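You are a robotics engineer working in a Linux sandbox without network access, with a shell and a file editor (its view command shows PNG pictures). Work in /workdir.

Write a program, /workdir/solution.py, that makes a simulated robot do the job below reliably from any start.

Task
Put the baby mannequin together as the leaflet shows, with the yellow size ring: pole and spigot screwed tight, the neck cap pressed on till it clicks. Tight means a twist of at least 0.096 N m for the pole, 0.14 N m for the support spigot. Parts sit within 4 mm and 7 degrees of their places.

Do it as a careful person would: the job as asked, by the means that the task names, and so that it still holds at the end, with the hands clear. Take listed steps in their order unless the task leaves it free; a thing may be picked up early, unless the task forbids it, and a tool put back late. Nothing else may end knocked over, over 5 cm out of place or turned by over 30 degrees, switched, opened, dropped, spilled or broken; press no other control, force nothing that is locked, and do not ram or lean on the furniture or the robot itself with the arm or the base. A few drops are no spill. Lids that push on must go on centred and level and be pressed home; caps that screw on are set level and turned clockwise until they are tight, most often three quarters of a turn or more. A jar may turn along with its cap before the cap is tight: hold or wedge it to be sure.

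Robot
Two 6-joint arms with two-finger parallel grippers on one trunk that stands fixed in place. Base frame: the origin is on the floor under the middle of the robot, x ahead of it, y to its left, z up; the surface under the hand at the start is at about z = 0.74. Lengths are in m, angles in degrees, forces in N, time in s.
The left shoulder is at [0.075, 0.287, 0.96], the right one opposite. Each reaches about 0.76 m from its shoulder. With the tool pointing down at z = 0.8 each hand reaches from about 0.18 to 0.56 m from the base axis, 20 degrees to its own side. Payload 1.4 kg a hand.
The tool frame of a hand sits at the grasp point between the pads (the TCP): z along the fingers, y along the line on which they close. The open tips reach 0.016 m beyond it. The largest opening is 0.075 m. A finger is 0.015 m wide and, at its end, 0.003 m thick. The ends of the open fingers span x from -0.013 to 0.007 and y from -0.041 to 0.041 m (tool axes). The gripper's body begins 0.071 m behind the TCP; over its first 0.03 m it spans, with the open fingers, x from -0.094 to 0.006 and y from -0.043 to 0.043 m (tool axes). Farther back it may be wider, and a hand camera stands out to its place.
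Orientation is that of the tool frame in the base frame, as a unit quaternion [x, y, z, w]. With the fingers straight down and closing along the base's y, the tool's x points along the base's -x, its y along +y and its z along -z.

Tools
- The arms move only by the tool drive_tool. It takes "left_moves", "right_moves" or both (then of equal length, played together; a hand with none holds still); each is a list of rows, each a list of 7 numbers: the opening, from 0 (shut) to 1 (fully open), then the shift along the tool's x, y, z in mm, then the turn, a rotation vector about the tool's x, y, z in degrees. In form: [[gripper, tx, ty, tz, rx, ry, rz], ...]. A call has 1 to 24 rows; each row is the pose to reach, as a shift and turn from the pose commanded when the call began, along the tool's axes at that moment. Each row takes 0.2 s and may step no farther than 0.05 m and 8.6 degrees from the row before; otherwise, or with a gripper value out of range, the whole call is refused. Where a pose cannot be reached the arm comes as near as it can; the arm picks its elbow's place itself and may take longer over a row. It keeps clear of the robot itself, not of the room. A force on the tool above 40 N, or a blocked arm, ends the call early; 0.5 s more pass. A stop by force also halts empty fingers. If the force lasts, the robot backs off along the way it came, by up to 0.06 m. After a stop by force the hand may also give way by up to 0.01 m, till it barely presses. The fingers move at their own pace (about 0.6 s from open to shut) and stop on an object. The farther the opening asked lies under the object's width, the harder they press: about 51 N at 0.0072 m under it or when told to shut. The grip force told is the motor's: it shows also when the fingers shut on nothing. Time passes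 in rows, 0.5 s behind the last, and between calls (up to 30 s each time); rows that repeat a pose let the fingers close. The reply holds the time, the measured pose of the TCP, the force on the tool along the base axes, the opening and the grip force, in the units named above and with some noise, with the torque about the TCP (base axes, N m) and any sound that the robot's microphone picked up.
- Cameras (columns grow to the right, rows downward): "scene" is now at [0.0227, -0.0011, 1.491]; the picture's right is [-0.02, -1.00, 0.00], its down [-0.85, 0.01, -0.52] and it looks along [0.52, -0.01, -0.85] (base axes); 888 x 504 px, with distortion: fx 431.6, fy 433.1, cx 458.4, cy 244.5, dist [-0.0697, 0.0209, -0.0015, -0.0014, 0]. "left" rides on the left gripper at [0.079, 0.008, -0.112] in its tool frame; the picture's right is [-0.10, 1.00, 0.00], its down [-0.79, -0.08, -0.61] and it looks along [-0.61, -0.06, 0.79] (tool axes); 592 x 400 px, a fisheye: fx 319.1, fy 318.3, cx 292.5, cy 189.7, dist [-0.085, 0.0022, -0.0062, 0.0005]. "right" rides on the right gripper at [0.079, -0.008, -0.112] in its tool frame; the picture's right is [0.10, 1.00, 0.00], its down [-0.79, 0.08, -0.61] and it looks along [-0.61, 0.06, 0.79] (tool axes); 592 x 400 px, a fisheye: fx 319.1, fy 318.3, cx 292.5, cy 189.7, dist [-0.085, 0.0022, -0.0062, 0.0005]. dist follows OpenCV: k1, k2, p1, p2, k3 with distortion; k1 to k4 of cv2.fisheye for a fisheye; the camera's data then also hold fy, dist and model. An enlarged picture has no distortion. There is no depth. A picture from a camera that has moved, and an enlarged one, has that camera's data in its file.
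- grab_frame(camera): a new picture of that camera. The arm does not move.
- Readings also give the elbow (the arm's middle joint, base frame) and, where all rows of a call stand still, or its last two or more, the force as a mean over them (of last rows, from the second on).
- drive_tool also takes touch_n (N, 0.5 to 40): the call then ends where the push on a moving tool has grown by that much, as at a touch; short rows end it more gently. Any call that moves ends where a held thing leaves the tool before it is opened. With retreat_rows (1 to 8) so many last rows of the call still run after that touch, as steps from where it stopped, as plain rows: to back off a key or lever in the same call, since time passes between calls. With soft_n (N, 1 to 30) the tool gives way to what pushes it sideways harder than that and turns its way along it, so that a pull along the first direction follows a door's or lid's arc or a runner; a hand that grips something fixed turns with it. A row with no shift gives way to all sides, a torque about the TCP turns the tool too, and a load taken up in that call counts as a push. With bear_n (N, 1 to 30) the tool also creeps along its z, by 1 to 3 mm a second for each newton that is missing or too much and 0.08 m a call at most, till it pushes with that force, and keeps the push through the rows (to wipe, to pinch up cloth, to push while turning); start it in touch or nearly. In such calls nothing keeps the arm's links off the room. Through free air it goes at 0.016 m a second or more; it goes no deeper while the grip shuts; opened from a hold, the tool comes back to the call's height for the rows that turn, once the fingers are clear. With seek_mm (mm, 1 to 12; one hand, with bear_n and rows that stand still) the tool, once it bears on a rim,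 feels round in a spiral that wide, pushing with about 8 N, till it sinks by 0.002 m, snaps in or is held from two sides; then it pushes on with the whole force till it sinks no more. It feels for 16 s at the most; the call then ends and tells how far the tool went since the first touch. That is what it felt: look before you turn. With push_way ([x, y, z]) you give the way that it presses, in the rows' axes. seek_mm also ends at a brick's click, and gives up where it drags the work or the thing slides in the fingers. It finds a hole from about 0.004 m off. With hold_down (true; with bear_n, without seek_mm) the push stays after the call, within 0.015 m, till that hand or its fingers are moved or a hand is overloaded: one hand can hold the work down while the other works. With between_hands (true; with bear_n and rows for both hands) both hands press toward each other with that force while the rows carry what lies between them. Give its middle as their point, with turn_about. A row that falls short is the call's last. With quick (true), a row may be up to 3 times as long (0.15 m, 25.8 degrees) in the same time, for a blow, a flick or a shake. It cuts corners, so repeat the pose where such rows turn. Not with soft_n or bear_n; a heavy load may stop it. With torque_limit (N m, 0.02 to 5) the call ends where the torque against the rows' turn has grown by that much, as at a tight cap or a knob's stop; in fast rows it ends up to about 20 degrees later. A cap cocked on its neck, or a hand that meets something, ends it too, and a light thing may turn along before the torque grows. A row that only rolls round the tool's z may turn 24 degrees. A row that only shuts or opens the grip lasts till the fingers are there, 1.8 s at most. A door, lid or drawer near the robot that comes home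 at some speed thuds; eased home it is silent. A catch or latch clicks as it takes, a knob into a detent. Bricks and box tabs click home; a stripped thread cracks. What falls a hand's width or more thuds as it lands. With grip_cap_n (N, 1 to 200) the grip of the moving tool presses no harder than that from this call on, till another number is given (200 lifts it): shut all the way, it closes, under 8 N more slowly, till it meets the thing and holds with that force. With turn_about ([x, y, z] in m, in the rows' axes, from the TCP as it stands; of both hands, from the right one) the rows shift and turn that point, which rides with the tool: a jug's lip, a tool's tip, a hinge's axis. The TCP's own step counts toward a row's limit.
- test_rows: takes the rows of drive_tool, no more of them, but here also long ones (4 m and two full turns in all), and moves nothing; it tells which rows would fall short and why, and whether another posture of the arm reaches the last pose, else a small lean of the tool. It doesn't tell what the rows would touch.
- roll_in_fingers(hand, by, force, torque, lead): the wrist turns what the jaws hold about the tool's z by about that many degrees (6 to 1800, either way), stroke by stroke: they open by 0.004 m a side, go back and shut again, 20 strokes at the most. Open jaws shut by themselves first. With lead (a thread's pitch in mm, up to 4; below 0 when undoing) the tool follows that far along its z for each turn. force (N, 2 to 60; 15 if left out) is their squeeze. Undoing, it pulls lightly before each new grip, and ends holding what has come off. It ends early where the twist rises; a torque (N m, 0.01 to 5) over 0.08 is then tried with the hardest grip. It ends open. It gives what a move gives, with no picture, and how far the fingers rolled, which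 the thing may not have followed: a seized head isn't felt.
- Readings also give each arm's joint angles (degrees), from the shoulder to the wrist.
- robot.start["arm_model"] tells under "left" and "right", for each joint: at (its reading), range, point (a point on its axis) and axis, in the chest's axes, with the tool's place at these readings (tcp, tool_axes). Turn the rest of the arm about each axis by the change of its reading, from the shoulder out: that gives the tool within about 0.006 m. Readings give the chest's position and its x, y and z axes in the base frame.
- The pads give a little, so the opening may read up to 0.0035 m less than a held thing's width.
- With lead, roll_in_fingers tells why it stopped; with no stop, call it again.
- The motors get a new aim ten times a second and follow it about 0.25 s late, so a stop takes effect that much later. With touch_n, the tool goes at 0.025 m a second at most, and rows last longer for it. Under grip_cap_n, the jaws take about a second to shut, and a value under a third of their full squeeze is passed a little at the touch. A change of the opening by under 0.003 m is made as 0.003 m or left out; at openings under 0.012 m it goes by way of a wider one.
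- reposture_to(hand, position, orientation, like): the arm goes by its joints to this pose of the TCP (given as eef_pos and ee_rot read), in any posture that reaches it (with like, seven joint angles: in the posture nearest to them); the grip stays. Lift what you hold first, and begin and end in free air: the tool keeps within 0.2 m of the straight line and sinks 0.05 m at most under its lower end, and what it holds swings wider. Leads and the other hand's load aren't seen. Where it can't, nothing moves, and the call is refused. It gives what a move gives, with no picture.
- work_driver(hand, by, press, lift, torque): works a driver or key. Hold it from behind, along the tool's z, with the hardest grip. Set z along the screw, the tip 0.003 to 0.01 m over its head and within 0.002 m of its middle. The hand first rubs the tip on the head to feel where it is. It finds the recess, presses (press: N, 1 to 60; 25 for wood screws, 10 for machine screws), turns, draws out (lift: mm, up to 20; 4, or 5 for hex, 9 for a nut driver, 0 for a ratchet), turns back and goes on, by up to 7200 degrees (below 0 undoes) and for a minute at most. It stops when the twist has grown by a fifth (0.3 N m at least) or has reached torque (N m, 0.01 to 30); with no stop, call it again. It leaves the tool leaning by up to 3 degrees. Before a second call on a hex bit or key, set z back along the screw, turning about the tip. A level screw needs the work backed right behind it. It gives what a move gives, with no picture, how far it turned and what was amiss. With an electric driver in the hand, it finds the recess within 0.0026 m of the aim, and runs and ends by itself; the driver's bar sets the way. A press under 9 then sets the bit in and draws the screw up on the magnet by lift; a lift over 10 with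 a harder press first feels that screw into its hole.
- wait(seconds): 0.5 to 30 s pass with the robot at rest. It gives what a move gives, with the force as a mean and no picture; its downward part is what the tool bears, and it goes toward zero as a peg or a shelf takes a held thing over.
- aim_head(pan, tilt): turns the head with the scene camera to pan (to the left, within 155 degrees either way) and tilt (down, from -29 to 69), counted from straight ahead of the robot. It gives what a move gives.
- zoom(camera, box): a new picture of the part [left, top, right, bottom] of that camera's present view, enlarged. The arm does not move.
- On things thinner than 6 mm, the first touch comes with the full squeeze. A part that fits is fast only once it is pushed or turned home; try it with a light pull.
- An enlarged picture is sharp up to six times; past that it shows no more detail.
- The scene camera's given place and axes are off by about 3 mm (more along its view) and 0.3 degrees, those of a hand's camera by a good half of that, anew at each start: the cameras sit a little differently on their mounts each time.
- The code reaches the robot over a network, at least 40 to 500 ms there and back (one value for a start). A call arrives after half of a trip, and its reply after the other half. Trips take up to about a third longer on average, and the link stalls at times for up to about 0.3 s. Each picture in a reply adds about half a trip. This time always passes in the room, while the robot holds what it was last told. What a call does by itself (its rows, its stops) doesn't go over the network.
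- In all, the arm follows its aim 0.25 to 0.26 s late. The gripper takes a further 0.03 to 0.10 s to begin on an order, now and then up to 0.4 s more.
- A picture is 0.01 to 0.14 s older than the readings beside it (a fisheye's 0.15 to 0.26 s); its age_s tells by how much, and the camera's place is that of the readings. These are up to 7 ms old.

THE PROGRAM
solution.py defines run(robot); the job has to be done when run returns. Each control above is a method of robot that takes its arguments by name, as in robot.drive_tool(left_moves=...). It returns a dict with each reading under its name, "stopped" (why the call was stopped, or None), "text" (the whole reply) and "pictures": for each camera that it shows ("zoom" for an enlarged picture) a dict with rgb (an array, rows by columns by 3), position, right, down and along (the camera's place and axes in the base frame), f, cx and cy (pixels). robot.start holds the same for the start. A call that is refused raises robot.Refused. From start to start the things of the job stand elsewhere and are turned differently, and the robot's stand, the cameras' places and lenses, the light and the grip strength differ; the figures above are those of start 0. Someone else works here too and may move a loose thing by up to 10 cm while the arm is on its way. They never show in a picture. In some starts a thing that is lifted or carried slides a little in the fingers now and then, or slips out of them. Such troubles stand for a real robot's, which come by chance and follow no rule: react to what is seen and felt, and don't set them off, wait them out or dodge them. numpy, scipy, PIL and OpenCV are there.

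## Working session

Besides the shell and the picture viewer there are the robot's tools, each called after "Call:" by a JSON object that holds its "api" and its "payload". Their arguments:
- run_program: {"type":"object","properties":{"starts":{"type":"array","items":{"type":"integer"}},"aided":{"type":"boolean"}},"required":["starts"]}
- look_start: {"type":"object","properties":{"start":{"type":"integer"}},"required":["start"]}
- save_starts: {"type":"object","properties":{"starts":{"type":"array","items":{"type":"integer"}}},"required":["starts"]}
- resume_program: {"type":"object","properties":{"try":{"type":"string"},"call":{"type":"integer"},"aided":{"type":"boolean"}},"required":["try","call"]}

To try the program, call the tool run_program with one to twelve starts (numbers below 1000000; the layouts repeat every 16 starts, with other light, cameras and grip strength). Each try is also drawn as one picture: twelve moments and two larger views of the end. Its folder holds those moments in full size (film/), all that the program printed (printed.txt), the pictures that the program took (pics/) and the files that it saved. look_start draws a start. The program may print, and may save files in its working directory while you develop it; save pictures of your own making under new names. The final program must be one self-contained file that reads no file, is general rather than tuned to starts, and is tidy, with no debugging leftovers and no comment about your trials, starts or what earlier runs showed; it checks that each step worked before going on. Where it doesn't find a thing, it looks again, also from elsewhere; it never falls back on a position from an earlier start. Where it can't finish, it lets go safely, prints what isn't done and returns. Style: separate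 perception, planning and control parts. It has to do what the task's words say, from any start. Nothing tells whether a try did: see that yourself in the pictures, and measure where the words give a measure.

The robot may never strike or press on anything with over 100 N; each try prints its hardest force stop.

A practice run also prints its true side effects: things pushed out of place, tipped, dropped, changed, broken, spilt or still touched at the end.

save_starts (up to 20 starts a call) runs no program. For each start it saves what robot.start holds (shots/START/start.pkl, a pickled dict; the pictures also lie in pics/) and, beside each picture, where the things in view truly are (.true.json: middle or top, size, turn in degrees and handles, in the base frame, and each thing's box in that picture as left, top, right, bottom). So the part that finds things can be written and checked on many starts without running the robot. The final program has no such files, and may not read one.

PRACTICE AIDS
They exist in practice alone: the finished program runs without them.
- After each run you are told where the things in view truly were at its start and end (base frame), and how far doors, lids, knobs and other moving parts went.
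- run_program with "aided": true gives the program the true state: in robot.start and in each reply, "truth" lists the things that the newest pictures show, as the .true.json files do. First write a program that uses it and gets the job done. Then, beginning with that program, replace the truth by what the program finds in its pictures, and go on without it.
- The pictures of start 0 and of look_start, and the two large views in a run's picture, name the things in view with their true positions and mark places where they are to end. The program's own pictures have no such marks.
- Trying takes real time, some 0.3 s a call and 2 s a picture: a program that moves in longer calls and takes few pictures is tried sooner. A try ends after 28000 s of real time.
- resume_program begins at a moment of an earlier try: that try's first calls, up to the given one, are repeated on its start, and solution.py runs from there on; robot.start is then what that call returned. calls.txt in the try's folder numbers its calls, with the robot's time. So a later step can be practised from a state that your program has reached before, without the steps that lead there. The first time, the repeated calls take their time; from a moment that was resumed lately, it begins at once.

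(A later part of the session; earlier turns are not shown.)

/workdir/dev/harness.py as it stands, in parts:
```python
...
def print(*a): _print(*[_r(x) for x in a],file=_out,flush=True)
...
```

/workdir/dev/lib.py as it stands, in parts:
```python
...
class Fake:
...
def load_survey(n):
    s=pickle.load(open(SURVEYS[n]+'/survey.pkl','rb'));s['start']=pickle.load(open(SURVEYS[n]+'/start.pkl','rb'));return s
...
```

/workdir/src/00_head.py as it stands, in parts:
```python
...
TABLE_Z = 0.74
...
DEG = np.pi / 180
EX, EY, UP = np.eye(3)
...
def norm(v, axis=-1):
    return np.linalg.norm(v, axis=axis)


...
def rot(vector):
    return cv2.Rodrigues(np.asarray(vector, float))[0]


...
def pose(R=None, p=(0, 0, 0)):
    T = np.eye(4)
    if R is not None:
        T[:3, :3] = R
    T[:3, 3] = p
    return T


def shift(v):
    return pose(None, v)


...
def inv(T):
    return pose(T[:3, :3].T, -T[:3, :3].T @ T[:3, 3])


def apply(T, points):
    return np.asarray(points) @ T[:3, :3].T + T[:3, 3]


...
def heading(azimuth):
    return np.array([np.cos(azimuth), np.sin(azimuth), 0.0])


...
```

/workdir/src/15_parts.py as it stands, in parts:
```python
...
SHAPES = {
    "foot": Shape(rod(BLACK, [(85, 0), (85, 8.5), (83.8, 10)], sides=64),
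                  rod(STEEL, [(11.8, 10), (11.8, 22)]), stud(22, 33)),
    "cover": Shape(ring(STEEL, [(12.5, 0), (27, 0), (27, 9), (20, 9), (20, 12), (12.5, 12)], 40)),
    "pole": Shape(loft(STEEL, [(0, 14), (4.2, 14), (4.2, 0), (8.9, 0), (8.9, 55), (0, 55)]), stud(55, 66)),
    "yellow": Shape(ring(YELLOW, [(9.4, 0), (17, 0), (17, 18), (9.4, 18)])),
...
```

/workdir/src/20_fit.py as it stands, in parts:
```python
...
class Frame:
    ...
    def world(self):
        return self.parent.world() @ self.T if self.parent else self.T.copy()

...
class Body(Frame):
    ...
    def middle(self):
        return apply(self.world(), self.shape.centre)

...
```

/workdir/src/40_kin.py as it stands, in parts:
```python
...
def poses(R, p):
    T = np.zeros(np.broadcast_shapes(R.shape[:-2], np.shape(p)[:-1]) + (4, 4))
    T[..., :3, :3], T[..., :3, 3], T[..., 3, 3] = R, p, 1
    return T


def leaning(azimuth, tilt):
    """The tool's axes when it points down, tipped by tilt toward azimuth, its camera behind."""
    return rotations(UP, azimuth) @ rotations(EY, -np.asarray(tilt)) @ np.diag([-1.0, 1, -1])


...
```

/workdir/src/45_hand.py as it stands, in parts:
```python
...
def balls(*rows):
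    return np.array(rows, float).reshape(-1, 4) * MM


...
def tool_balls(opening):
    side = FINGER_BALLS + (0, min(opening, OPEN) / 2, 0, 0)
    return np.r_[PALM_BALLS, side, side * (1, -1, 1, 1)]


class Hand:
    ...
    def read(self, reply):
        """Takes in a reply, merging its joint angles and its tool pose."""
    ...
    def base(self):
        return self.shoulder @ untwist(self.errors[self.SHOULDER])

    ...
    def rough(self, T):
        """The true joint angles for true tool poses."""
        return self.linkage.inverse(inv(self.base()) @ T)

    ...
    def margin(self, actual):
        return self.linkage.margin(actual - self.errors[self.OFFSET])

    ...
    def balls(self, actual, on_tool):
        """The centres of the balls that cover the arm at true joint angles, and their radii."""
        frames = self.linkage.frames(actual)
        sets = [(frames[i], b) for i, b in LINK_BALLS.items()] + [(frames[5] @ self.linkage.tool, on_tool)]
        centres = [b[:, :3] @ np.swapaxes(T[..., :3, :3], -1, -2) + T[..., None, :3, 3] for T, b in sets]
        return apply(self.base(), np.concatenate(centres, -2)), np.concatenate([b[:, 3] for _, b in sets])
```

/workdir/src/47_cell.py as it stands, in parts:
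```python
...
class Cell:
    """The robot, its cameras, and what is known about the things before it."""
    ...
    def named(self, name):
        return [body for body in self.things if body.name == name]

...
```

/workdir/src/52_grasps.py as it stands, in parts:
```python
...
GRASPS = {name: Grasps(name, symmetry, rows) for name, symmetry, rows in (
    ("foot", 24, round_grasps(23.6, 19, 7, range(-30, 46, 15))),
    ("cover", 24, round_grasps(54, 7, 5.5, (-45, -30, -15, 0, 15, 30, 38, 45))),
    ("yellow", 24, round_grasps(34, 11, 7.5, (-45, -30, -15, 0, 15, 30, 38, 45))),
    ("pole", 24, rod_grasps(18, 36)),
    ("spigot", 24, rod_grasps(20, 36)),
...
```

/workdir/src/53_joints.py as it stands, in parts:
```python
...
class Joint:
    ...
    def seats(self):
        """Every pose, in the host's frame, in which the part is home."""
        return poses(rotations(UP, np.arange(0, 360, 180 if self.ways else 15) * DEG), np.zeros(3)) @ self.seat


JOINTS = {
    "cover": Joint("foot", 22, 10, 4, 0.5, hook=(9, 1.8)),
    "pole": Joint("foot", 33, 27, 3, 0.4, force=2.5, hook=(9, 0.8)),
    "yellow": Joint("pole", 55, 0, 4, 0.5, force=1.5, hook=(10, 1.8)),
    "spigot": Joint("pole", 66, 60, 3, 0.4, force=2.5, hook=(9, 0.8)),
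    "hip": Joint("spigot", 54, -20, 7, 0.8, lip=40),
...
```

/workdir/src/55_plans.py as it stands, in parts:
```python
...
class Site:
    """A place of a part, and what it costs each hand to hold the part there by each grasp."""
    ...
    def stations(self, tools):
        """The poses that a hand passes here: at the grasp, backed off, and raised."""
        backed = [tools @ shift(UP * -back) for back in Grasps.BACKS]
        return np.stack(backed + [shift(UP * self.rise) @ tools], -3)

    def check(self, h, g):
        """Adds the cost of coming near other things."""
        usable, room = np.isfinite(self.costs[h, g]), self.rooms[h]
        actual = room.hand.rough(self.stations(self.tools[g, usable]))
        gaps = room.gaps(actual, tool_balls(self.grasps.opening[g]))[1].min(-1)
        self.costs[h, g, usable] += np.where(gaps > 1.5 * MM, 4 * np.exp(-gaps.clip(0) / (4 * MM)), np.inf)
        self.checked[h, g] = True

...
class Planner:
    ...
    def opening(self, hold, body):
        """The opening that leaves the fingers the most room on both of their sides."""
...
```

View /tmp/a.png

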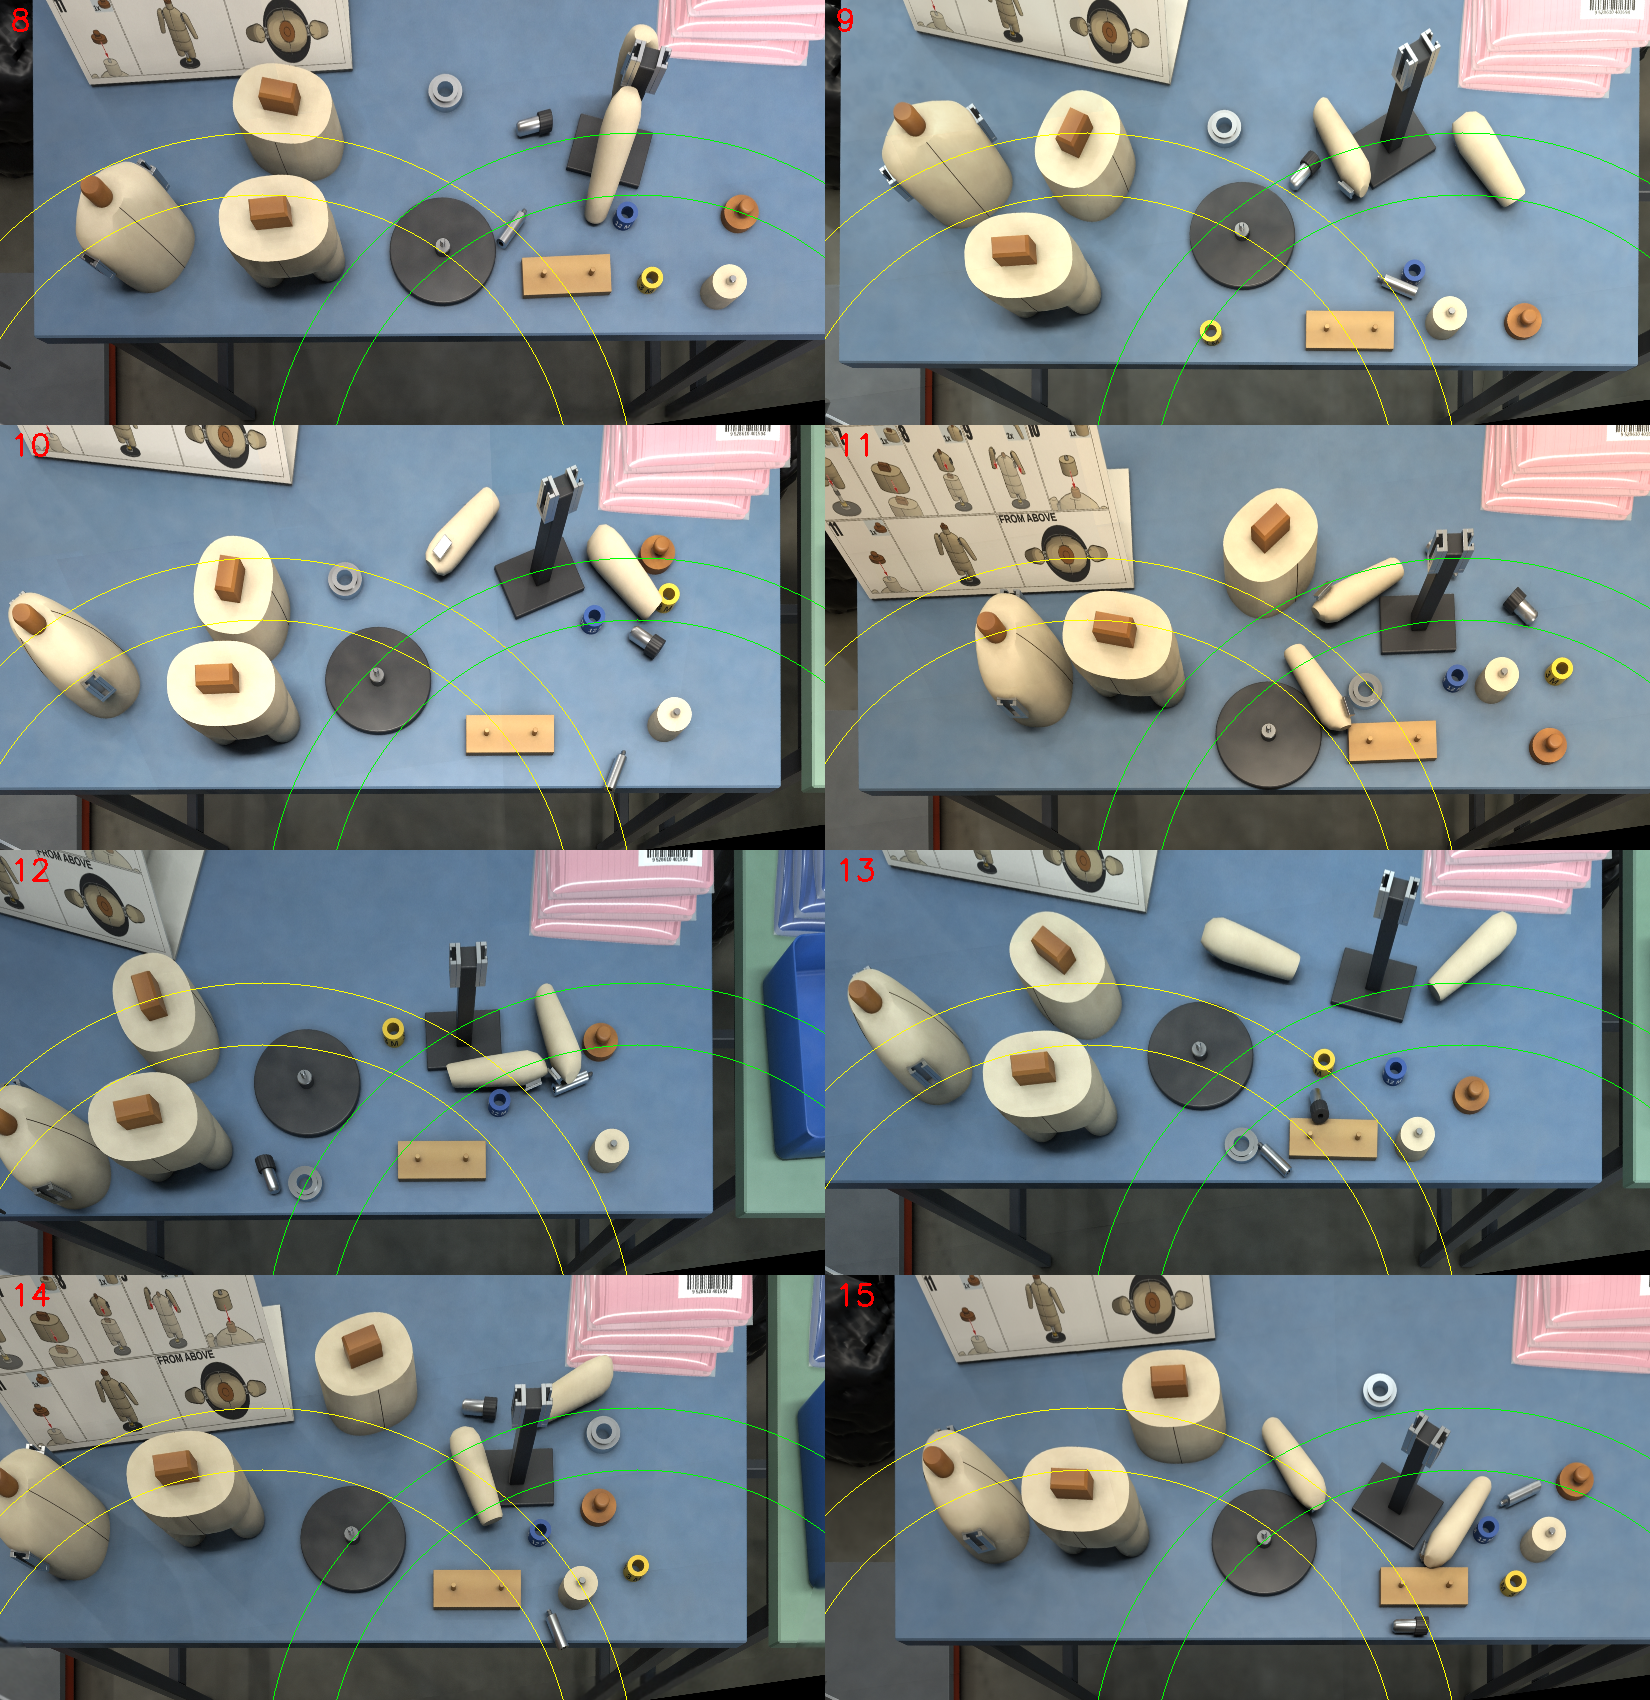

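```bash
cd /workdir && export OMP_NUM_THREADS=1 OPENBLAS_NUM_THREADS=1 && cat > /tmp/d.py <<'E'
exec(open('/workdir/dev/lib.py').read())
def full(site):
    for h in (0,1):
        for g in range(site.costs.shape[1]):
            if np.isfinite(site.costs[h,g]).any(): site.check(h,g)
    return site
def cnt(site): return [int(np.isfinite(site.costs[h]).any(-1).sum()) for h in (0,1)],round(float(site.costs.min()),1)
for s in map(int,sys.argv[1:]):
    c=Cell(Fake(load_survey(s)['start']));c.things=[Body(n,SHAPES[n],T) for n,T in pickle.load(open(f'/tmp/known{s}.pkl','rb'))];p=Planner(c);N=lambda n:c.named(n)[0]
    for n in ('cover','pole','yellow','spigot','hip','waist','chest','arm','arm','neck','cap'):
        bs=[b for b in c.named(n) if b.parent is None];j=JOINTS[n];host=N(j.host)
        if not bs: continue
        b=bs[0];seats=j.seats() if n=='arm' else j.seat[None]
        if n=='arm': seats=[x for x in seats if not any(o.parent and np.allclose(o.T,x) for o in c.named(n))]
        if n=='hip': seats=[inv(host.world())@pose(rot(UP*np.pi/2),apply(host.world(),j.seat[:3,3]))]
        r=min(norm((b.middle()-h.base()[:3,3])[:2]) for h in c.hands)
        rooms=p.rooms([b]);g=GRASPS[n];src=Site(rooms,g,b.world(),.04);a=cnt(src);bb=cnt(full(src))
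        e=Site(rooms,g,host.world()@seats[0],j.travel+.02);ea=cnt(e);eb=cnt(full(e))
        if bb[1]>3 or eb[1]>3:
            msg=f'{s%16} {n} r{r:.3f} src {a} -> {bb} | goal {ea} -> {eb}'
            if bb[1]>3 and a[1]<9:
                for o in c.things:
                    if o is not b and norm(o.middle()-b.middle())<.3:
                        k=cnt(full(Site(p.rooms([b,o]),g,b.world(),.04)))
                        if k[1]<min(bb[1]-.5,99): msg+=f' w/o {o.name} {k[1]}'
            print(msg,flush=True)
        b.T=seats[0];b.parent=host
        if n in('pole','spigot'): b.T=shift(-UP*.005)@b.T
E
(python /tmp/d.py 32 33 34 35 36 37 38 39 > /tmp/d1.txt &  python /tmp/d.py 40 41 42 43 44 45 46 47 > /tmp/d2.txt; wait); cat /tmp/d1.txt /tmp/d2.txt; python - <<'E'
import pickle,numpy as np
s=pickle.load(open('/workdir/shots/0/start.pkl','rb'));print(s['arm_model']['left']['range'],s['arm_model']['right']['range'])
E
```

```text
1 pole r0.431 src ([7, 6], 0.7) -> ([0, 0], inf) | goal ([18, 16], 0.0) -> ([18, 11], 0.0) w/o foot 0.8
1 yellow r0.656 src ([0, 1], 0.7) -> ([0, 0], inf) | goal ([8, 6], 0.0) -> ([8, 5], 0.9) w/o arm 0.9
1 waist r0.553 src ([8, 0], 0.2) -> ([0, 0], inf) | goal ([26, 5], 0.1) -> ([26, 5], 0.1) w/o hip 0.2
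4 cover r0.712 src ([0, 0], inf) -> ([0, 0], inf) | goal ([7, 3], 0.1) -> ([7, 3], 2.2)
6 arm r0.642 src ([0, 8], 0.4) -> ([0, 0], inf) | goal ([48, 46], 0.0) -> ([12, 34], 0.0) w/o holder 0.4
7 yellow r0.691 src ([0, 0], inf) -> ([0, 0], inf) | goal ([8, 0], 0.1) -> ([8, 0], 1.1)
7 arm r0.635 src ([5, 2], 0.4) -> ([1, 1], 3.1) | goal ([44, 42], 0.0) -> ([11, 31], 0.0) w/o holder 0.5
8 cover r0.727 src ([0, 0], inf) -> ([0, 0], inf) | goal ([7, 7], 0.1) -> ([7, 7], 2.2)
8 spigot r0.631 src ([0, 0], inf) -> ([0, 0], inf) | goal ([24, 24], 0.0) -> ([24, 24], 0.0)
9 pole r0.369 src ([7, 19], 0.2) -> ([2, 0], 3.1) | goal ([18, 16], 0.0) -> ([18, 15], 0.0) w/o blue 0.2
10 arm r0.688 src ([0, 0], inf) -> ([0, 0], inf) | goal ([51, 47], 0.0) -> ([14, 34], 0.0)
11 pole r0.594 src ([0, 0], inf) -> ([0, 0], inf) | goal ([18, 18], 0.0) -> ([15, 13], 0.0)
12 pole r0.451 src ([0, 26], 0.2) -> ([0, 0], inf) | goal ([18, 6], 0.0) -> ([18, 6], 0.0) w/o arm 0.2
13 arm r0.688 src ([0, 0], inf) -> ([0, 0], inf) | goal ([55, 24], 0.0) -> ([31, 1], 0.0)
14 spigot r0.651 src ([0, 0], inf) -> ([0, 0], inf) | goal ([23, 12], 0.0) -> ([23, 12], 0.0)
14 arm r0.624 src ([0, 10], 0.7) -> ([0, 0], inf) | goal ([49, 48], 0.0) -> ([14, 35], 0.0) w/o holder 0.7
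[[-148.0, 173.0], [-88.0, 118.0], [0.0, 0.0], [2.0, 175.0], [-88.0, 88.0], [2.0, 178.0], [-118.0, 118.0]] [[-148.0, 173.0], [-88.0, 118.0], [0.0, 0.0], [2.0, 175.0], [-88.0, 88.0], [2.0, 178.0], [-118.0, 118.0]]
```

```bash
cd /workdir && ls runs/022_start0 runs/023_start0 | head -60; cat runs/022_start0/printed.txt | head; grep -il "side" -r runs/02[1-4]_start0 --include=*.txt --include=*.json | head; cat start0/pics/000_scene.json | head -c 1500; echo; cat shots/0/pics/*scene*.true.json | head -c 2500
```

```text
runs/022_start0:
calls.txt
film
film.png
log.pkl
out.txt
pics
printed.txt
solution.py
start.pkl
work_yellow_1.jpg

runs/023_start0:
calls.txt
film
film.png
log.pkl
out.txt
pics
printed.txt
solution.py
start.pkl
work_yellow_1.jpg
work_yellow_10.jpg
work_yellow_11.jpg
work_yellow_12.jpg
work_yellow_13.jpg
work_yellow_14.jpg
work_yellow_15.jpg
work_yellow_2.jpg
work_yellow_3.jpg
work_yellow_4.jpg
work_yellow_5.jpg
work_yellow_6.jpg
work_yellow_7.jpg
work_yellow_8.jpg
work_yellow_9.jpg
Traceback (most recent call last):
  File "solution.py", line 1738, in run
    for e in ((0,0),(0,1),(0,-1),(1,0),(-1,0),(0,0)): hook_trial(job,hand,host,seat,tilt,delta,e)
                                                      ~~~~~~~~~~^^^^^^^^^^^^^^^^^^^^^^^^^^^^^^^^^
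  File "solution.py", line 1719, in hook_trial
    d.push(lip(),-side*A-down*UP,[tool(p1,tilt)],B*sway,.6*MM);msg+=f' drawn {gap()}'
runs/022_start0/printed.txt
runs/024_start0/out.txt
{"position": [0.0227, -0.0011, 1.491], "right": [-0.016, -0.9999, 0.0], "down": [-0.852, 0.0136, -0.5234], "along": [0.5233, -0.0084, -0.8521], "f": 431.6, "cx": 458.4, "cy": 244.5, "fy": 433.1, "dist": [-0.0697, 0.0209, -0.0015, -0.0014, 0], "model": "radial", "age_s": 0.042}
{"time_s": 0.0, "things": [{"name": "mannequin foot", "centre": [0.409, 0.007, 0.756], "size": [0.17, 0.17, 0.033], "yaw": 81.0, "tilt": 0, "foot_top_z": [0.74, 0.773], "box": [409, 241, 493, 320]}, {"name": "cover ring", "centre": [0.497, -0.16, 0.746], "size": [0.054, 0.054, 0.012], "yaw": -68.0, "tilt": 0, "foot_top_z": [0.74, 0.752], "box": [517, 227, 544, 252]}, {"name": "yellow size ring", "centre": [0.408, -0.484, 0.749], "size": [0.034, 0.034, 0.018], "yaw": 152.0, "tilt": 0, "foot_top_z": [0.74, 0.758], "box": [684, 263, 706, 283]}, {"name": "hip piece", "centre": [0.462, 0.229, 0.807], "size": [0.156, 0.118, 0.134], "yaw": -91.0, "tilt": 0, "foot_top_z": [0.74, 0.874], "box": [285, 202, 377, 272]}, {"name": "waist piece", "centre": [0.61, 0.21, 0.787], "size": [0.15, 0.12, 0.094], "yaw": 86.0, "tilt": 0, "foot_top_z": [0.74, 0.834], "box": [316, 161, 390, 199]}, {"name": "chest piece", "centre": [0.45, 0.413, 0.809], "size": [0.166, 0.114, 0.137], "yaw": 167.0, "tilt": 0, "foot_top_z": [0.74, 0.877], "box": [202, 207, 282, 296]}, {"name": "neck piece", "centre": [0.362, -0.368, 0.761], "size": [0.054, 0.054, 0.043], "yaw": 148.0, "tilt": 0, "foot_top_z": [0.74, 0.783], "box": [628, 277, 662, 310]}, {"name": "mannequin arm", "centre": [0.601, -0.433, 0.763], "size": [0.078, 0.05, 0.144], "yaw": 52.0, "tilt":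 99, "foot_top_z": [0.707, 0.82], "box": [621, 173, 679, 215]}, {"name": "mannequin arm", "centre": [0.546, 0.045, 0.762], "size": [0.078, 0.05, 0.144], "yaw": -38.0, "tilt": 67, "foot_top_z": [0.698, 0.826], "box": [420, 189, 459, 239]}, {"name": "pole", "centre": [0.419, -0.164, 0.749], "size": [0.018, 0.018, 0.066], "yaw": -9.0, "tilt": 90, "foot_top_z": [0.738, 0.76], "box": [519, 266, 553, 278]}, {"name": "support spigot", "centre": [0.61, -0.113, 0.752], "size": [0.027, 0.027, 0.054], "yaw": 59.0, "tilt": 95, "foot_top_z": [0.732, 0.771], "box": [495, 183, 510, 207]}, {"name": "neck cap", "centre": [0.511, -0.36, 0.753], "size": [0.055, 0.055, 0.027], "yaw": -85.0, "tilt": 0, "foot_top_z": [0.74, 0.767], "box": [609, 220, 636, 244]}, {"name": "peg board", "centre": [0.36, -0.222, 0.752], "size": [0.14, 0.06, 0.024], "yaw": -83.0, "tilt": 0, "foot_top_z": [0.74, 0.764], "box": [530, 279, 610, 319]}, {"name": "blue size ring", "centre": [0.472, -0.29, 0.749], "size": [0.034, 0.034, 0.018], "yaw": -90.0, "tilt": 0, "foot_top_z": [0.74, 0.758], "box": [585, 238, 604, 257]}, {"name": "arm holder", "centre": [0.63, -0.234, 0.817], "size": [0.12
```

```bash
cd /workdir && export OMP_NUM_THREADS=1 OPENBLAS_NUM_THREADS=1 && cat > /tmp/e.py <<'E'
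exec(open('/workdir/dev/lib.py').read())
c=Cell(Fake(load_survey(32)['start']));p=Planner(c);h=c.hands[1];rooms=p.rooms()
print('r  | min tilt cap, neck, chest, waist | stroke span pole, spigot')
ztop=TABLE_Z+.022+.055-.020+.1103+.0703
for r in np.arange(.30,.68,.02):
    xy=h.base()[:3,3]*(1,1,0)+heading(.7)*r;msg=f'{r:.2f}'
    for n,z,rise in(('cap',ztop+.1153+.034,.029),('neck',ztop+.1153,.042),('chest',ztop,.044)):
        g=GRASPS[n];s=Site(rooms,g,shift(xy+UP*z),rise);t=np.degrees(np.arccos(-g.T[:,2,2])).round()
        for lim in (9,1):
            ok=s.costs[1].min(-1)<lim
            msg+=f' {n} '+(f'{t[ok].min():.0f}-{t[ok].max():.0f}' if ok.any() else '-')
    for z in (.80,.835):
      for tilt in (0,10):
        az=.7+np.arange(-120,121,5)*DEG;T=poses(rot(np.cross(heading(.7),UP)*tilt*DEG)@leaning(az,0*az),xy+UP*z)
        msg+=f' |{(h.margin(h.rough(T))>3*DEG).sum()*5}'
    g=GRASPS['cap'];s=Site(rooms,g,shift(xy+UP*TABLE_Z),.04);t=np.degrees(np.arccos(-g.T[:,2,2])).round();ok=s.costs[1].min(-1)<2
    print(msg,' table cap',(t[ok].min(),t[ok].max()) if ok.any() else '-')
E
python /tmp/e.py
```

```text
r  | min tilt cap, neck, chest, waist | stroke span pole, spigot
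0.30 cap 40-65 cap 45-65 neck 35-65 neck 40-65 chest 30-65 chest 35-65 |245 |245 |245 |245  table cap (np.float64(0.0), np.float64(50.0))
0.32 cap 40-65 cap 45-65 neck 35-65 neck 40-65 chest 30-65 chest 35-65 |245 |245 |245 |245  table cap (np.float64(0.0), np.float64(50.0))
0.34 cap 40-65 cap 45-65 neck 35-65 neck 40-65 chest 35-65 chest 35-65 |245 |245 |245 |245  table cap (np.float64(0.0), np.float64(50.0))
0.36 cap 40-65 cap 45-65 neck 35-65 neck 40-65 chest 35-65 chest 35-65 |245 |245 |245 |245  table cap (np.float64(0.0), np.float64(50.0))
0.38 cap 40-65 cap 45-65 neck 35-65 neck 40-65 chest 35-65 chest 40-65 |245 |245 |245 |245  table cap (np.float64(0.0), np.float64(50.0))
0.40 cap 40-65 cap 45-65 neck 35-65 neck 40-65 chest 35-65 chest 40-65 |245 |245 |245 |245  table cap (np.float64(0.0), np.float64(50.0))
0.42 cap 45-65 cap 45-65 neck 40-65 neck 45-65 chest 40-65 chest 40-65 |245 |245 |245 |245  table cap (np.float64(0.0), np.float64(50.0))
0.44 cap 45-65 cap 50-65 neck 40-65 neck 45-65 chest 40-65 chest 45-65 |245 |245 |245 |245  table cap (np.float64(0.0), np.float64(50.0))
0.46 cap 50-65 cap 55-65 neck 45-65 neck 50-65 chest 45-65 chest 45-65 |235 |245 |240 |245  table cap (np.float64(0.0), np.float64(50.0))
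0.48 cap 50-65 cap 55-65 neck 50-65 neck 50-65 chest 45-65 chest 50-65 |235 |240 |170 |240  table cap (np.float64(0.0), np.float64(50.0))
0.50 cap 55-65 cap 60-65 neck 50-65 neck 55-65 chest 50-65 chest 55-65 |120 |235 |100 |235  table cap (np.float64(0.0), np.float64(50.0))
0.52 cap 55-65 cap 60-65 neck 55-65 neck 60-65 chest 50-65 chest 55-65 |60 |235 |40 |180  table cap (np.float64(0.0), np.float64(50.0))
0.54 cap 60-65 cap 65-65 neck 55-65 neck 60-65 chest 55-65 chest 60-65 |10 |120 |0 |100  table cap (np.float64(5.0), np.float64(50.0))
0.56 cap 65-65 cap - neck 60-65 neck 65-65 chest 60-65 chest 65-65 |0 |70 |0 |50  table cap (np.float64(15.0), np.float64(50.0))
0.58 cap 65-65 cap - neck 65-65 neck - chest 60-65 chest 65-65 |0 |20 |0 |0  table cap (np.float64(25.0), np.float64(50.0))
0.60 cap - cap - neck 65-65 neck - chest 65-65 chest - |0 |0 |0 |0  table cap (np.float64(30.0), np.float64(50.0))
0.62 cap - cap - neck - neck - chest - chest - |0 |0 |0 |0  table cap (np.float64(35.0), np.float64(50.0))
0.64 cap - cap - neck - neck - chest - chest - |0 |0 |0 |0  table cap (np.float64(40.0), np.float64(50.0))
0.66 cap - cap - neck - neck - chest - chest - |0 |0 |0 |0  table cap (np.float64(45.0), np.float64(50.0))
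0.68 cap - cap - neck - neck - chest - chest - |0 |0 |0 |0  table cap (np.float64(50.0), np.float64(50.0))
```

View /workdir/start0/pics/000_scene.png

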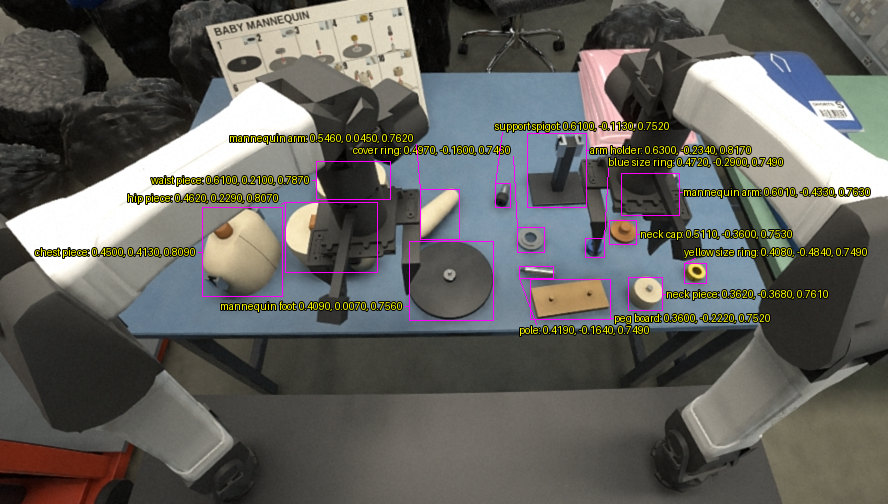

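```bash
cd /workdir && cat shots/0/pics/*scene*.true.json | tail -c 900; echo; tail -3 runs/022_start0/out.txt | cut -c1-400
```

```text
.738, 0.76], "box": [519, 266, 553, 278]}, {"name": "support spigot", "centre": [0.61, -0.113, 0.752], "size": [0.027, 0.027, 0.054], "yaw": 59.0, "tilt": 95, "foot_top_z": [0.732, 0.771], "box": [495, 183, 510, 207]}, {"name": "neck cap", "centre": [0.511, -0.36, 0.753], "size": [0.055, 0.055, 0.027], "yaw": -85.0, "tilt": 0, "foot_top_z": [0.74, 0.767], "box": [609, 220, 636, 244]}, {"name": "peg board", "centre": [0.36, -0.222, 0.752], "size": [0.14, 0.06, 0.024], "yaw": -83.0, "tilt": 0, "foot_top_z": [0.74, 0.764], "box": [530, 279, 610, 319]}, {"name": "blue size ring", "centre": [0.472, -0.29, 0.749], "size": [0.034, 0.034, 0.018], "yaw": -90.0, "tilt": 0, "foot_top_z": [0.74, 0.758], "box": [585, 238, 604, 257]}, {"name": "arm holder", "centre": [0.63, -0.234, 0.817], "size": [0.12, 0.09, 0.155], "yaw": -88.0, "tilt": 0, "foot_top_z": [0.74, 0.895], "box": [527, 133, 586, 207]}]}
hook False 7 1.5 (1, 0) 8  landed [ 3.23  0.73 -1.85] drawn [ 1.34  0.57 -1.77] righted [ 1.97 -0.01 -1.11] <yellow [408   9 826] y-168 t0 err [ 0.7 -0.3 -1.2]> <foot [407   7 756] y8
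hook True 7 1.5 (-1, 0) 17  landed [-0.35 -0.02 -4.39] drawn [ -1.6   -1.05 -11.58] righted [ -2.1   -1.24 -25.76] <yellow [407   7 800] y-168 t1 err [-0.1 -2.   0.2]> <foot [407   7 756] y8
hook True 7 1.5 (0, 0) 14  landed [ 1.81 -0.02 -1.72] drawn [ -1.84  -1.16 -11.1 ] righted [ -2.12  -1.31 -25.9 ] <yellow [407   7 800] y-169 t1 err [-0.2 -2.  -0. ]> <foot [407   7 756] y8
```

```bash
cd /workdir && export OMP_NUM_THREADS=1 OPENBLAS_NUM_THREADS=1 && cat > /tmp/e.py <<'E'
exec(open('/workdir/dev/lib.py').read())
s=33;c=Cell(Fake(load_survey(s)['start']));c.things=[Body(n,SHAPES[n],T) for n,T in pickle.load(open(f'/tmp/known{s}.pkl','rb'))];p=Planner(c);N=lambda n:c.named(n)[0]
N('hip').T=pose(rot(UP*np.pi/2),(*N('foot').T[:2,3],.797));b=N('waist');print(b.T,N('foot').T[:3,3])
rooms=p.rooms([b]);g=GRASPS['waist'];S=Site(rooms,g,b.world(),.04);h=c.hands[0]
for gi,si in zip(*np.nonzero(np.isfinite(S.costs[0]))):
    q=h.rough(S.stations(S.tools[gi,si]));cen,r=h.balls(q,tool_balls(g.opening[gi]));d=rooms[0].tree.query(cen)[0]-r;k=np.unravel_index(d.argmin(),d.shape)
    print(gi,S.tools[gi,si][:3,2],g.width[gi],S.costs[0,gi,si].round(1),d.min().round(3),k,cen[k],r[k[1]])
for s in (43,40,46,38,42,45,39):
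    print(s%16,[(n,apply(T,SHAPES[n].centre),T[:3,2],T[:3,0]) for n,T in pickle.load(open(f'/tmp/known{s}.pkl','rb')) if n=='holder' or (n in('arm','pole','spigot') and T[0,3]>.6)])
E
python /tmp/e.py | sed 's/array//g;s/np.int64//g'
```

```text
[[-0.021  1.     0.002  0.614]
 [-1.    -0.021  0.001  0.194]
 [ 0.001 -0.002  1.     0.74 ]
 [ 0.     0.     0.     1.   ]] [0.424 0.123 0.74 ]
39 [ 0.421 -0.01  -0.907] 0.05 0.5 0.001 ((1), (26)) [0.485 0.197 0.913] 0.024
40 [ 0.498 -0.012 -0.867] 0.05 0.2 -0.006 ((1), (26)) [0.477 0.197 0.901] 0.024
41 [ 0.572 -0.013 -0.82 ] 0.05 0.2 -0.015 ((2), (26)) [0.453 0.197 0.914] 0.024
42 [ 0.641 -0.015 -0.767] 0.05 0.2 -0.022 ((2), (26)) [0.446 0.198 0.9  ] 0.024
43 [ 0.706 -0.016 -0.708] 0.05 0.2 -0.023 ((2), (26)) [0.44  0.198 0.885] 0.024
44 [ 0.765 -0.017 -0.644] 0.05 0.3 -0.022 ((2), (26)) [0.435 0.198 0.869] 0.024
45 [ 0.818 -0.018 -0.575] 0.05 0.3 -0.022 ((2), (26)) [0.432 0.198 0.853] 0.024
46 [ 0.865 -0.019 -0.501] 0.05 0.4 -0.022 ((2), (26)) [0.43  0.198 0.837] 0.024
11 [('holder', ([ 0.565, -0.23 ,  0.817]), ([-0.002, -0.001,  1.   ]), ([-0.041,  0.999,  0.001])), ('spigot', ([ 0.587, -0.395,  0.75 ]), ([-0.654, -0.752, -0.085]), ([ 0.635, -0.484, -0.602])), ('pole', ([ 0.664, -0.269,  0.747]), ([-0.745, -0.667,  0.011]), ([-0.049,  0.038, -0.998]))]
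8 [('holder', ([ 0.645, -0.256,  0.818]), ([ 0.001, -0.003,  1.   ]), ([0.255, 0.967, 0.003])), ('arm', ([ 0.581, -0.235,  0.808]), ([0.275, 0.003, 0.962]), ([-0.957,  0.095,  0.273])), ('spigot', ([ 0.68 , -0.133,  0.752]), ([-0.25 ,  0.967, -0.041]), ([-0.796, -0.229, -0.56 ]))]
14 [('holder', ([ 0.562, -0.106,  0.817]), ([-0.   ,  0.002,  1.   ]), ([-0.027,  1.   , -0.002])), ('spigot', ([ 0.67 , -0.047,  0.75 ]), ([ 0.142,  0.985, -0.099]), ([-0.911,  0.169,  0.375])), ('arm', ([ 0.685, -0.187,  0.76 ]), ([ 0.293, -0.922,  0.253]), ([-0.691, -0.022,  0.722]))]
6 [('holder', ([ 0.617, -0.151,  0.817]), ([-0.001,  0.001,  1.   ]), ([-0.446,  0.895, -0.001])), ('arm', ([ 0.603, -0.35 ,  0.764]), ([ 0.598, -0.79 , -0.136]), ([ 0.49 ,  0.495, -0.718])), ('arm', ([ 0.688, -0.122,  0.762]), ([-0.826,  0.563, -0.022]), ([-0.54 , -0.802, -0.255]))]
10 [('holder', ([ 0.641, -0.143,  0.817]), ([0.   , 0.002, 1.   ]), ([-0.391,  0.92 , -0.002])), ('arm', ([ 0.637, -0.273,  0.761]), ([0.571, 0.796, 0.201]), ([-0.762,  0.423,  0.489])), ('arm', ([ 0.698, -0.017,  0.763]), ([-0.709,  0.671, -0.217]), ([ 0.319,  0.031, -0.947]))]
13 [('holder', ([ 0.67 , -0.159,  0.818]), ([0., 0., 1.]), ([ 0.258,  0.966, -0.001])), ('arm', ([0.708, 0.041, 0.762]), ([0.209, 0.902, 0.378]), ([-0.227, -0.332,  0.916])), ('arm', ([ 0.697, -0.31 ,  0.762]), ([ 0.6  , -0.703,  0.381]), ([-0.2  ,  0.329,  0.923]))]
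7 [('holder', ([ 0.63 , -0.082,  0.818]), ([ 0.001, -0.   ,  1.   ]), ([-0.047,  0.999,  0.   ])), ('arm', ([0.643, 0.023, 0.765]), ([-0.98 ,  0.179, -0.086]), ([-0.111, -0.854, -0.508]))]
```

```bash
cd /workdir && grep -h "pick look\|  look\|lies\|released" runs/02[4-7]_start*/out.txt | cut -c1-150 | awk '{$1=$1};1' | sed 's/in hand.*//; s/<\([a-z]*\).*/\1/' | head -90; cat runs/027_start14/out.txt | sed -n '/plan arm/,$p' | cut -c1-190 | head -40
```

```text
pick look [ 0.83 196.59] [ 0.81 532.84] yellow
pick look [ 0.84 195.86] [ 0.81 512.75] yellow
look [np.float64(0.75), np.float64(0.77), np.float64(0.82), np.float64(0.68), np.float64(0.56), np.float64(0.78)] 
look [np.float64(0.73), np.float64(0.76), np.float64(0.73), np.float64(0.63)] 
released (np.float64(0.5948304621883255), np.float64(57.69855483226757)) yellow
pick look [ 0.8 64.32] [ 0.77 165.33] spigot
pick look [ 0.78 82.18] [ 0.76 161.26] spigot
lies (np.float64(0.763793983541857), np.float64(113.8053035477367)) spigot
pick look [ 0.78 139.27] [ 0.77 492.44] spigot
pick look [ 0.75 133.82] [ 0.76 478.25] spigot
look [np.float64(0.17), np.float64(0.18), np.float64(0.06), np.float64(0.74), np.float64(0.42), np.float64(0.4)] 
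pick look [ 0.83 195. ] [ 0.8 602.91] yellow
pick look [ 0.84 209.18] [ 0.81 582.51] yellow
look [np.float64(0.79), np.float64(0.79), np.float64(0.83), np.float64(0.74), np.float64(0.75), np.float64(0.79)] 
look [np.float64(0.72), np.float64(0.74), np.float64(0.64), np.float64(0.5)] 
look [np.float64(0.72), np.float64(0.73), np.float64(0.59), np.float64(0.51)] 
released (np.float64(0.6230638825058071), np.float64(61.683324368074906)) yellow
pick look [ 0.8 63.96] [ 0.72 276.41] spigot
pick look [ 0.78 74.17] [ 0.71 240.71] spigot
lies (np.float64(0.6868249568995207), np.float64(107.14469327632523)) spigot
pick look [ 0.69 57.62] [ 0.76 283.81] spigot
pick look [ 0.66 62.78] [ 0.75 283.41] spigot
look [np.float64(0.73), np.float64(0.72), 0.0, np.float64(0.78), np.float64(0.48), 0.0] 
look [np.float64(0.74), np.float64(0.66), np.float64(0.79), np.float64(0.59)] 
look [np.float64(0.73), np.float64(0.76), np.float64(0.78), np.float64(0.58)] 
look [np.float64(0.73), np.float64(0.74), np.float64(0.76), np.float64(0.64)] 
released (np.float64(0.6994379558204655), np.float64(40.217682459676766)) spigot
pick look [ 0.72 189.48] [ 0.71 967.94] hip
pick look [ 0.69 166.96] [ 0.71 930.95] hip
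look [np.float64(0.7), np.float64(0.61), np.float64(0.71), 0.0, np.float64(0.76), 0.0] 
look [np.float64(0.73), np.float64(0.66), 0.0, 0.0] 
look [np.float64(0.73), np.float64(0.65), 0.0, 0.0] 
look [np.float64(0.73), np.float64(0.64), 0.0, 0.0] 
look [np.float64(0.71), np.float64(0.63), 0.0, np.float64(0.32)] 
look [np.float64(0.72), np.float64(0.63), 0.0, np.float64(0.18)] 
released (np.float64(0.1649163526626493), np.float64(34.30260135383106)) hip
pick look [ 0.81 173.47] [ 0.7 280.31] waist
pick look [ 0.8 157.38] [ 0.68 254.04] waist
look [np.float64(0.64), np.float64(0.65), np.float64(0.81), 0.0, np.float64(0.0), np.float64(0.23)] 
look [np.float64(0.63), np.float64(0.65), 0.0, np.float64(0.0)] 
look [np.float64(0.64), np.float64(0.66), 0.0, np.float64(0.78)] 
look [np.float64(0.64), np.float64(0.66), 0.0, np.float64(0.82)] 
look [np.float64(0.68), np.float64(0.69), np.float64(0.21), np.float64(0.57)] 
look [np.float64(0.68), np.float64(0.68), 0.0, np.float64(0.21)] 
look [np.float64(0.68), np.float64(0.67), 0.0, np.float64(0.59)] 
look [np.float64(0.67), np.float64(0.68), 0.0, np.float64(0.42)] 
look [np.float64(0.67), np.float64(0.69), 0.0, np.float64(0.56)] 
look [np.float64(0.68), np.float64(0.69), np.float64(0.24), np.float64(0.56)] 
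look [np.float64(0.66), np.float64(0.67), 0.0, np.float64(0.41)] 
look [np.float64(0.65), np.float64(0.65), 0.0, np.float64(0.41)] 
look [np.float64(0.65), np.float64(0.66), 0.0, np.float64(0.41)] 
look [np.float64(0.64), np.float64(0.65), 0.0, np.float64(0.41)] 
look [np.float64(0.64), np.float64(0.66), np.float64(0.41), np.float64(0.41)] 
look [np.float64(0.65), np.float64(0.66), np.float64(0.04), np.float64(0.55)] 
look [np.float64(0.67), np.float64(0.67), 0.0, np.float64(0.41)] 
pick look [ 0.81 178.76] [ 0.79 411.1 ] waist
pick look [ 0.81 167.45] [ 0.79 376.41] waist
look [0.63, 0.56, 0.84, 0.67, 0.76, 0.68] 
look [0.69, 0.73, 0.78, 0.81] 
released (0.72, 196.43) waist
pick look [ 0.8 123.33] [ 0.64 340.03] chest
pick look [ 0.77 112.94] [ 0.66 322.86] chest
look [0.64, 0.64, 0.72, 0.0, 0.54, 0.48] 
look [0.61, 0.62, 0.0, 0.13] 
look [0.58, 0.61, 0.0, 0.11] 
look [0.58, 0.6, 0.0, 0.29] 
look [0.57, 0.62, 0.0, 0.11] 
look [0.61, 0.64, 0.17, 0.35] 
look [0.56, 0.6, 0.39, 0.23] 
pick look [ 0.7 81.6] [ 0.74 169.51] waist
pick look [ 0.8 86.79] [ 0.79 169.33] waist
look [0.69, 0.72, 0.72, 0.0, 0.0, 0.67] 
look [0.71, 0.73, 0.0, 0.0] 
look [0.68, 0.72, 0.0, 0.0] 
released (0.58, 102.75) waist
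pick look [ 0.7 115.21] [ 0.65 243.94] chest
pick look [ 0.69 109.41] [ 0.65 211.75] chest
look [0.57, 0.54, 0.74, 0.0, 0.0, 0.53] 
look [0.58, 0.61, 0.0, 0.85] 
look [0.59, 0.58, 0.0, 0.84] 
look [0.4, 0.36, 0.0, 0.86] 
look [0.52, 0.56, 0.0, 0.86] 
look [0.56, 0.58, 0.0, 0.84] 
look [0.53, 0.57, 0.0, 0.86] 
look [0.55, 0.58, 0.0, 0.86] 
look [0.53, 0.57, 0.0, 0.86] 
look [0.54, 0.59, 0.0, 0.85] 
pick look [ 0.81 179.93] [ 0.79 412.62] waist
pick look [ 0.81 169.35] [ 0.8 379.69] waist
look [0.76, 0.78, 0.82, 0.74, 0.74, 0.66] 
plan arm 2.4 [('right', array([ 0.47, -0.18, -0.86]))] True
  pick look [ 0.76 51.08] [  0.66 279.52] <arm [551 -37 766] y-160 t72 err [-0.7 -0.7  0.9]>
  pick look [ 0.71 46.96] [  0.65 246.08] <arm [551 -37 766] y-160 t72 err [-0.1 -1.2 -0.3]>
  after trim [ 0.09 -1.2  -0.03  3.59  3.05 -2.08]
  width 44.2 46.11 53.7
  look [0.67, 0.41, 0.37, 0.52, 0.81, 0.65] in hand [-0.84 -0.87  0.51  3.2   1.13 10.96]
  look [0.67, 0.52, 0.35, 0.69, 0.82, 0.62] in hand [-0.23 -0.1   0.13 -1.55  0.94  4.  ]
  hover [-0.26 -2.3   4.7 ] [ 0.2  0.1 -1.2] 148 <arm [509 268 976] y-79 t1 err [0.6 0.8 0.7]>
  look [0.66, 0.35, 0.31, 0.64, 0.73, 0.64] in hand [ 0.17  0.1  -0.19 -0.1  -6.95 -2.31]
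  hover [0.19 1.57 4.6 ] [-0.1  0.4 -0.2] 154 <arm [512 264 976] y-79 t1 err [0.4 1.9 0.9]>
  look [0.67, 0.39, 0.35, 0.65, 0.75, 0.64] in hand [ 0.12 -0.08  0.04  0.54  6.18  0.73]
  hover [0.6  0.07 4.38] [-0.3 -0.5 -0.7] 161 <arm [510 266 976] y-78 t1 err [1.2 0.7 0.5]>
  lowered [ 0.11 -0.17 -3.34] [-0.3 -0.9  2.2] 162 <arm [510 266 970] y-78 t2 err [ 1.  1. -1.]>
  slid of 31.0 [-0.06 -1.39 -4.64] [0.  0.1 2.8] 163 <arm [512 267 969] y-79 t4 err [-0.4  2.8 -3.2]>
  pushed of 31.0 [ 0.21  1.77 -6.05] [-0.2  2.2  5.1] 164 <arm [512 267 968] y-79 t4 err [ 2.   0.8 -3.5]>
  released (0.2, 21.93) <arm [509 275 956] y-82 t13 err [  2.   -7.8 -15.2]> <chest [494 379 989] y98 t0 err [0.2 0.8 0.4]>
[saved arm at call 169]
plan neck 0.84 [('left', array([ 0.3 , -0.57, -0.77]))] True
  pick look [ 0.74 79.61] [  0.67 321.7 ] <neck [ 379 -199  761] y-17 t0 err [ 0.4 -0.8  0.5]>
  pick look [ 0.74 86.68] [  0.65 301.72] <neck [ 379 -199  761] y-17 t0 err [ 0.4 -0.8  0.4]>
  after trim [-0.11 -0.72  0.52  2.13  6.64  0.55]
  width 53.1 54.0 53.9
  look [0.58, 0.52, 0.65, 0.6, 0.38, 0.56] in hand [-0.73  0.66  0.96 -1.94  3.04  6.25]
  look [0.61, 0.5, 0.6, 0.41] in hand [-0.03  0.13  0.08 -2.34 -4.7   0.65]
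  hover [ 3.45 -0.37  6.43] [-0.8 -0.6  0.3] 191 <neck [ 491  379 1084] y54 t0 err [-0.3  0.6  1.7]>
  look [0.6, 0.49, 0.54, 0.44] in hand [ 0.02  0.01  0.04 -0.63 -3.46  0.36]
  hover [ 1.51 -0.26  7.61] [-0.8 -0.3 -1.5] 194 <neck [ 493  379 1085] y54 t1 err [-0.5  0.9  1.8]>
  lowered [-0.78 -0.27 -4.66] [-4.3 -0.6  3.8] 197 <neck [ 496  379 1074] y54 t1 err [-0.6  1.5  0.5]>
  stirred [  1.31  -1.3  -13.85] [4.3 0.5 2.1] 198 <neck [ 494  380 1063] y53 t2 err [-0.8  1.4  2.3]>
  slid of 21.7 [  1.18  -0.58 -20.27] [2.6 0.4 3.1] 199 <neck [ 494  380 1057] y53 t1 err [-0.9  0.6  1.9]>
  released (0.68, 120.79) <neck [ 494  379 1057] y53 t0 err [-0.2  1.1  0.5]> <chest [494 379 989] y98 t0 err [-0.   1.   0.2]>
[saved neck at call 204]
plan cap 4.39 [('right', array([ 0.03, -0.08, -1.  ]))] False
  pick look [0.01 3.86] [  0.32 203.7 ] <cap [ 472 -289  753] y22 t0 err [43.7 53.3  0.5]>
  pick look [0.   0.62] [  0.31 199.66] <cap [ 472 -289  753] y22 t0 err [43.7 53.3  0.5]>
  after trim [ 34.13 -42.4  -90.03 241.03  84.77  68.73]
  width 0.0 24.0 36.8
  put down [ -3.43   8.17 -10.03  22.86  10.97   5.48]
  lies (0.07, 11.24) <cap [ 472 -289  753] y22 t0 err [-49.5 179.5  -9.4]>
plan cap 0.81 [('left', array([ 0.52, -0.54, -0.66]))] True
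```

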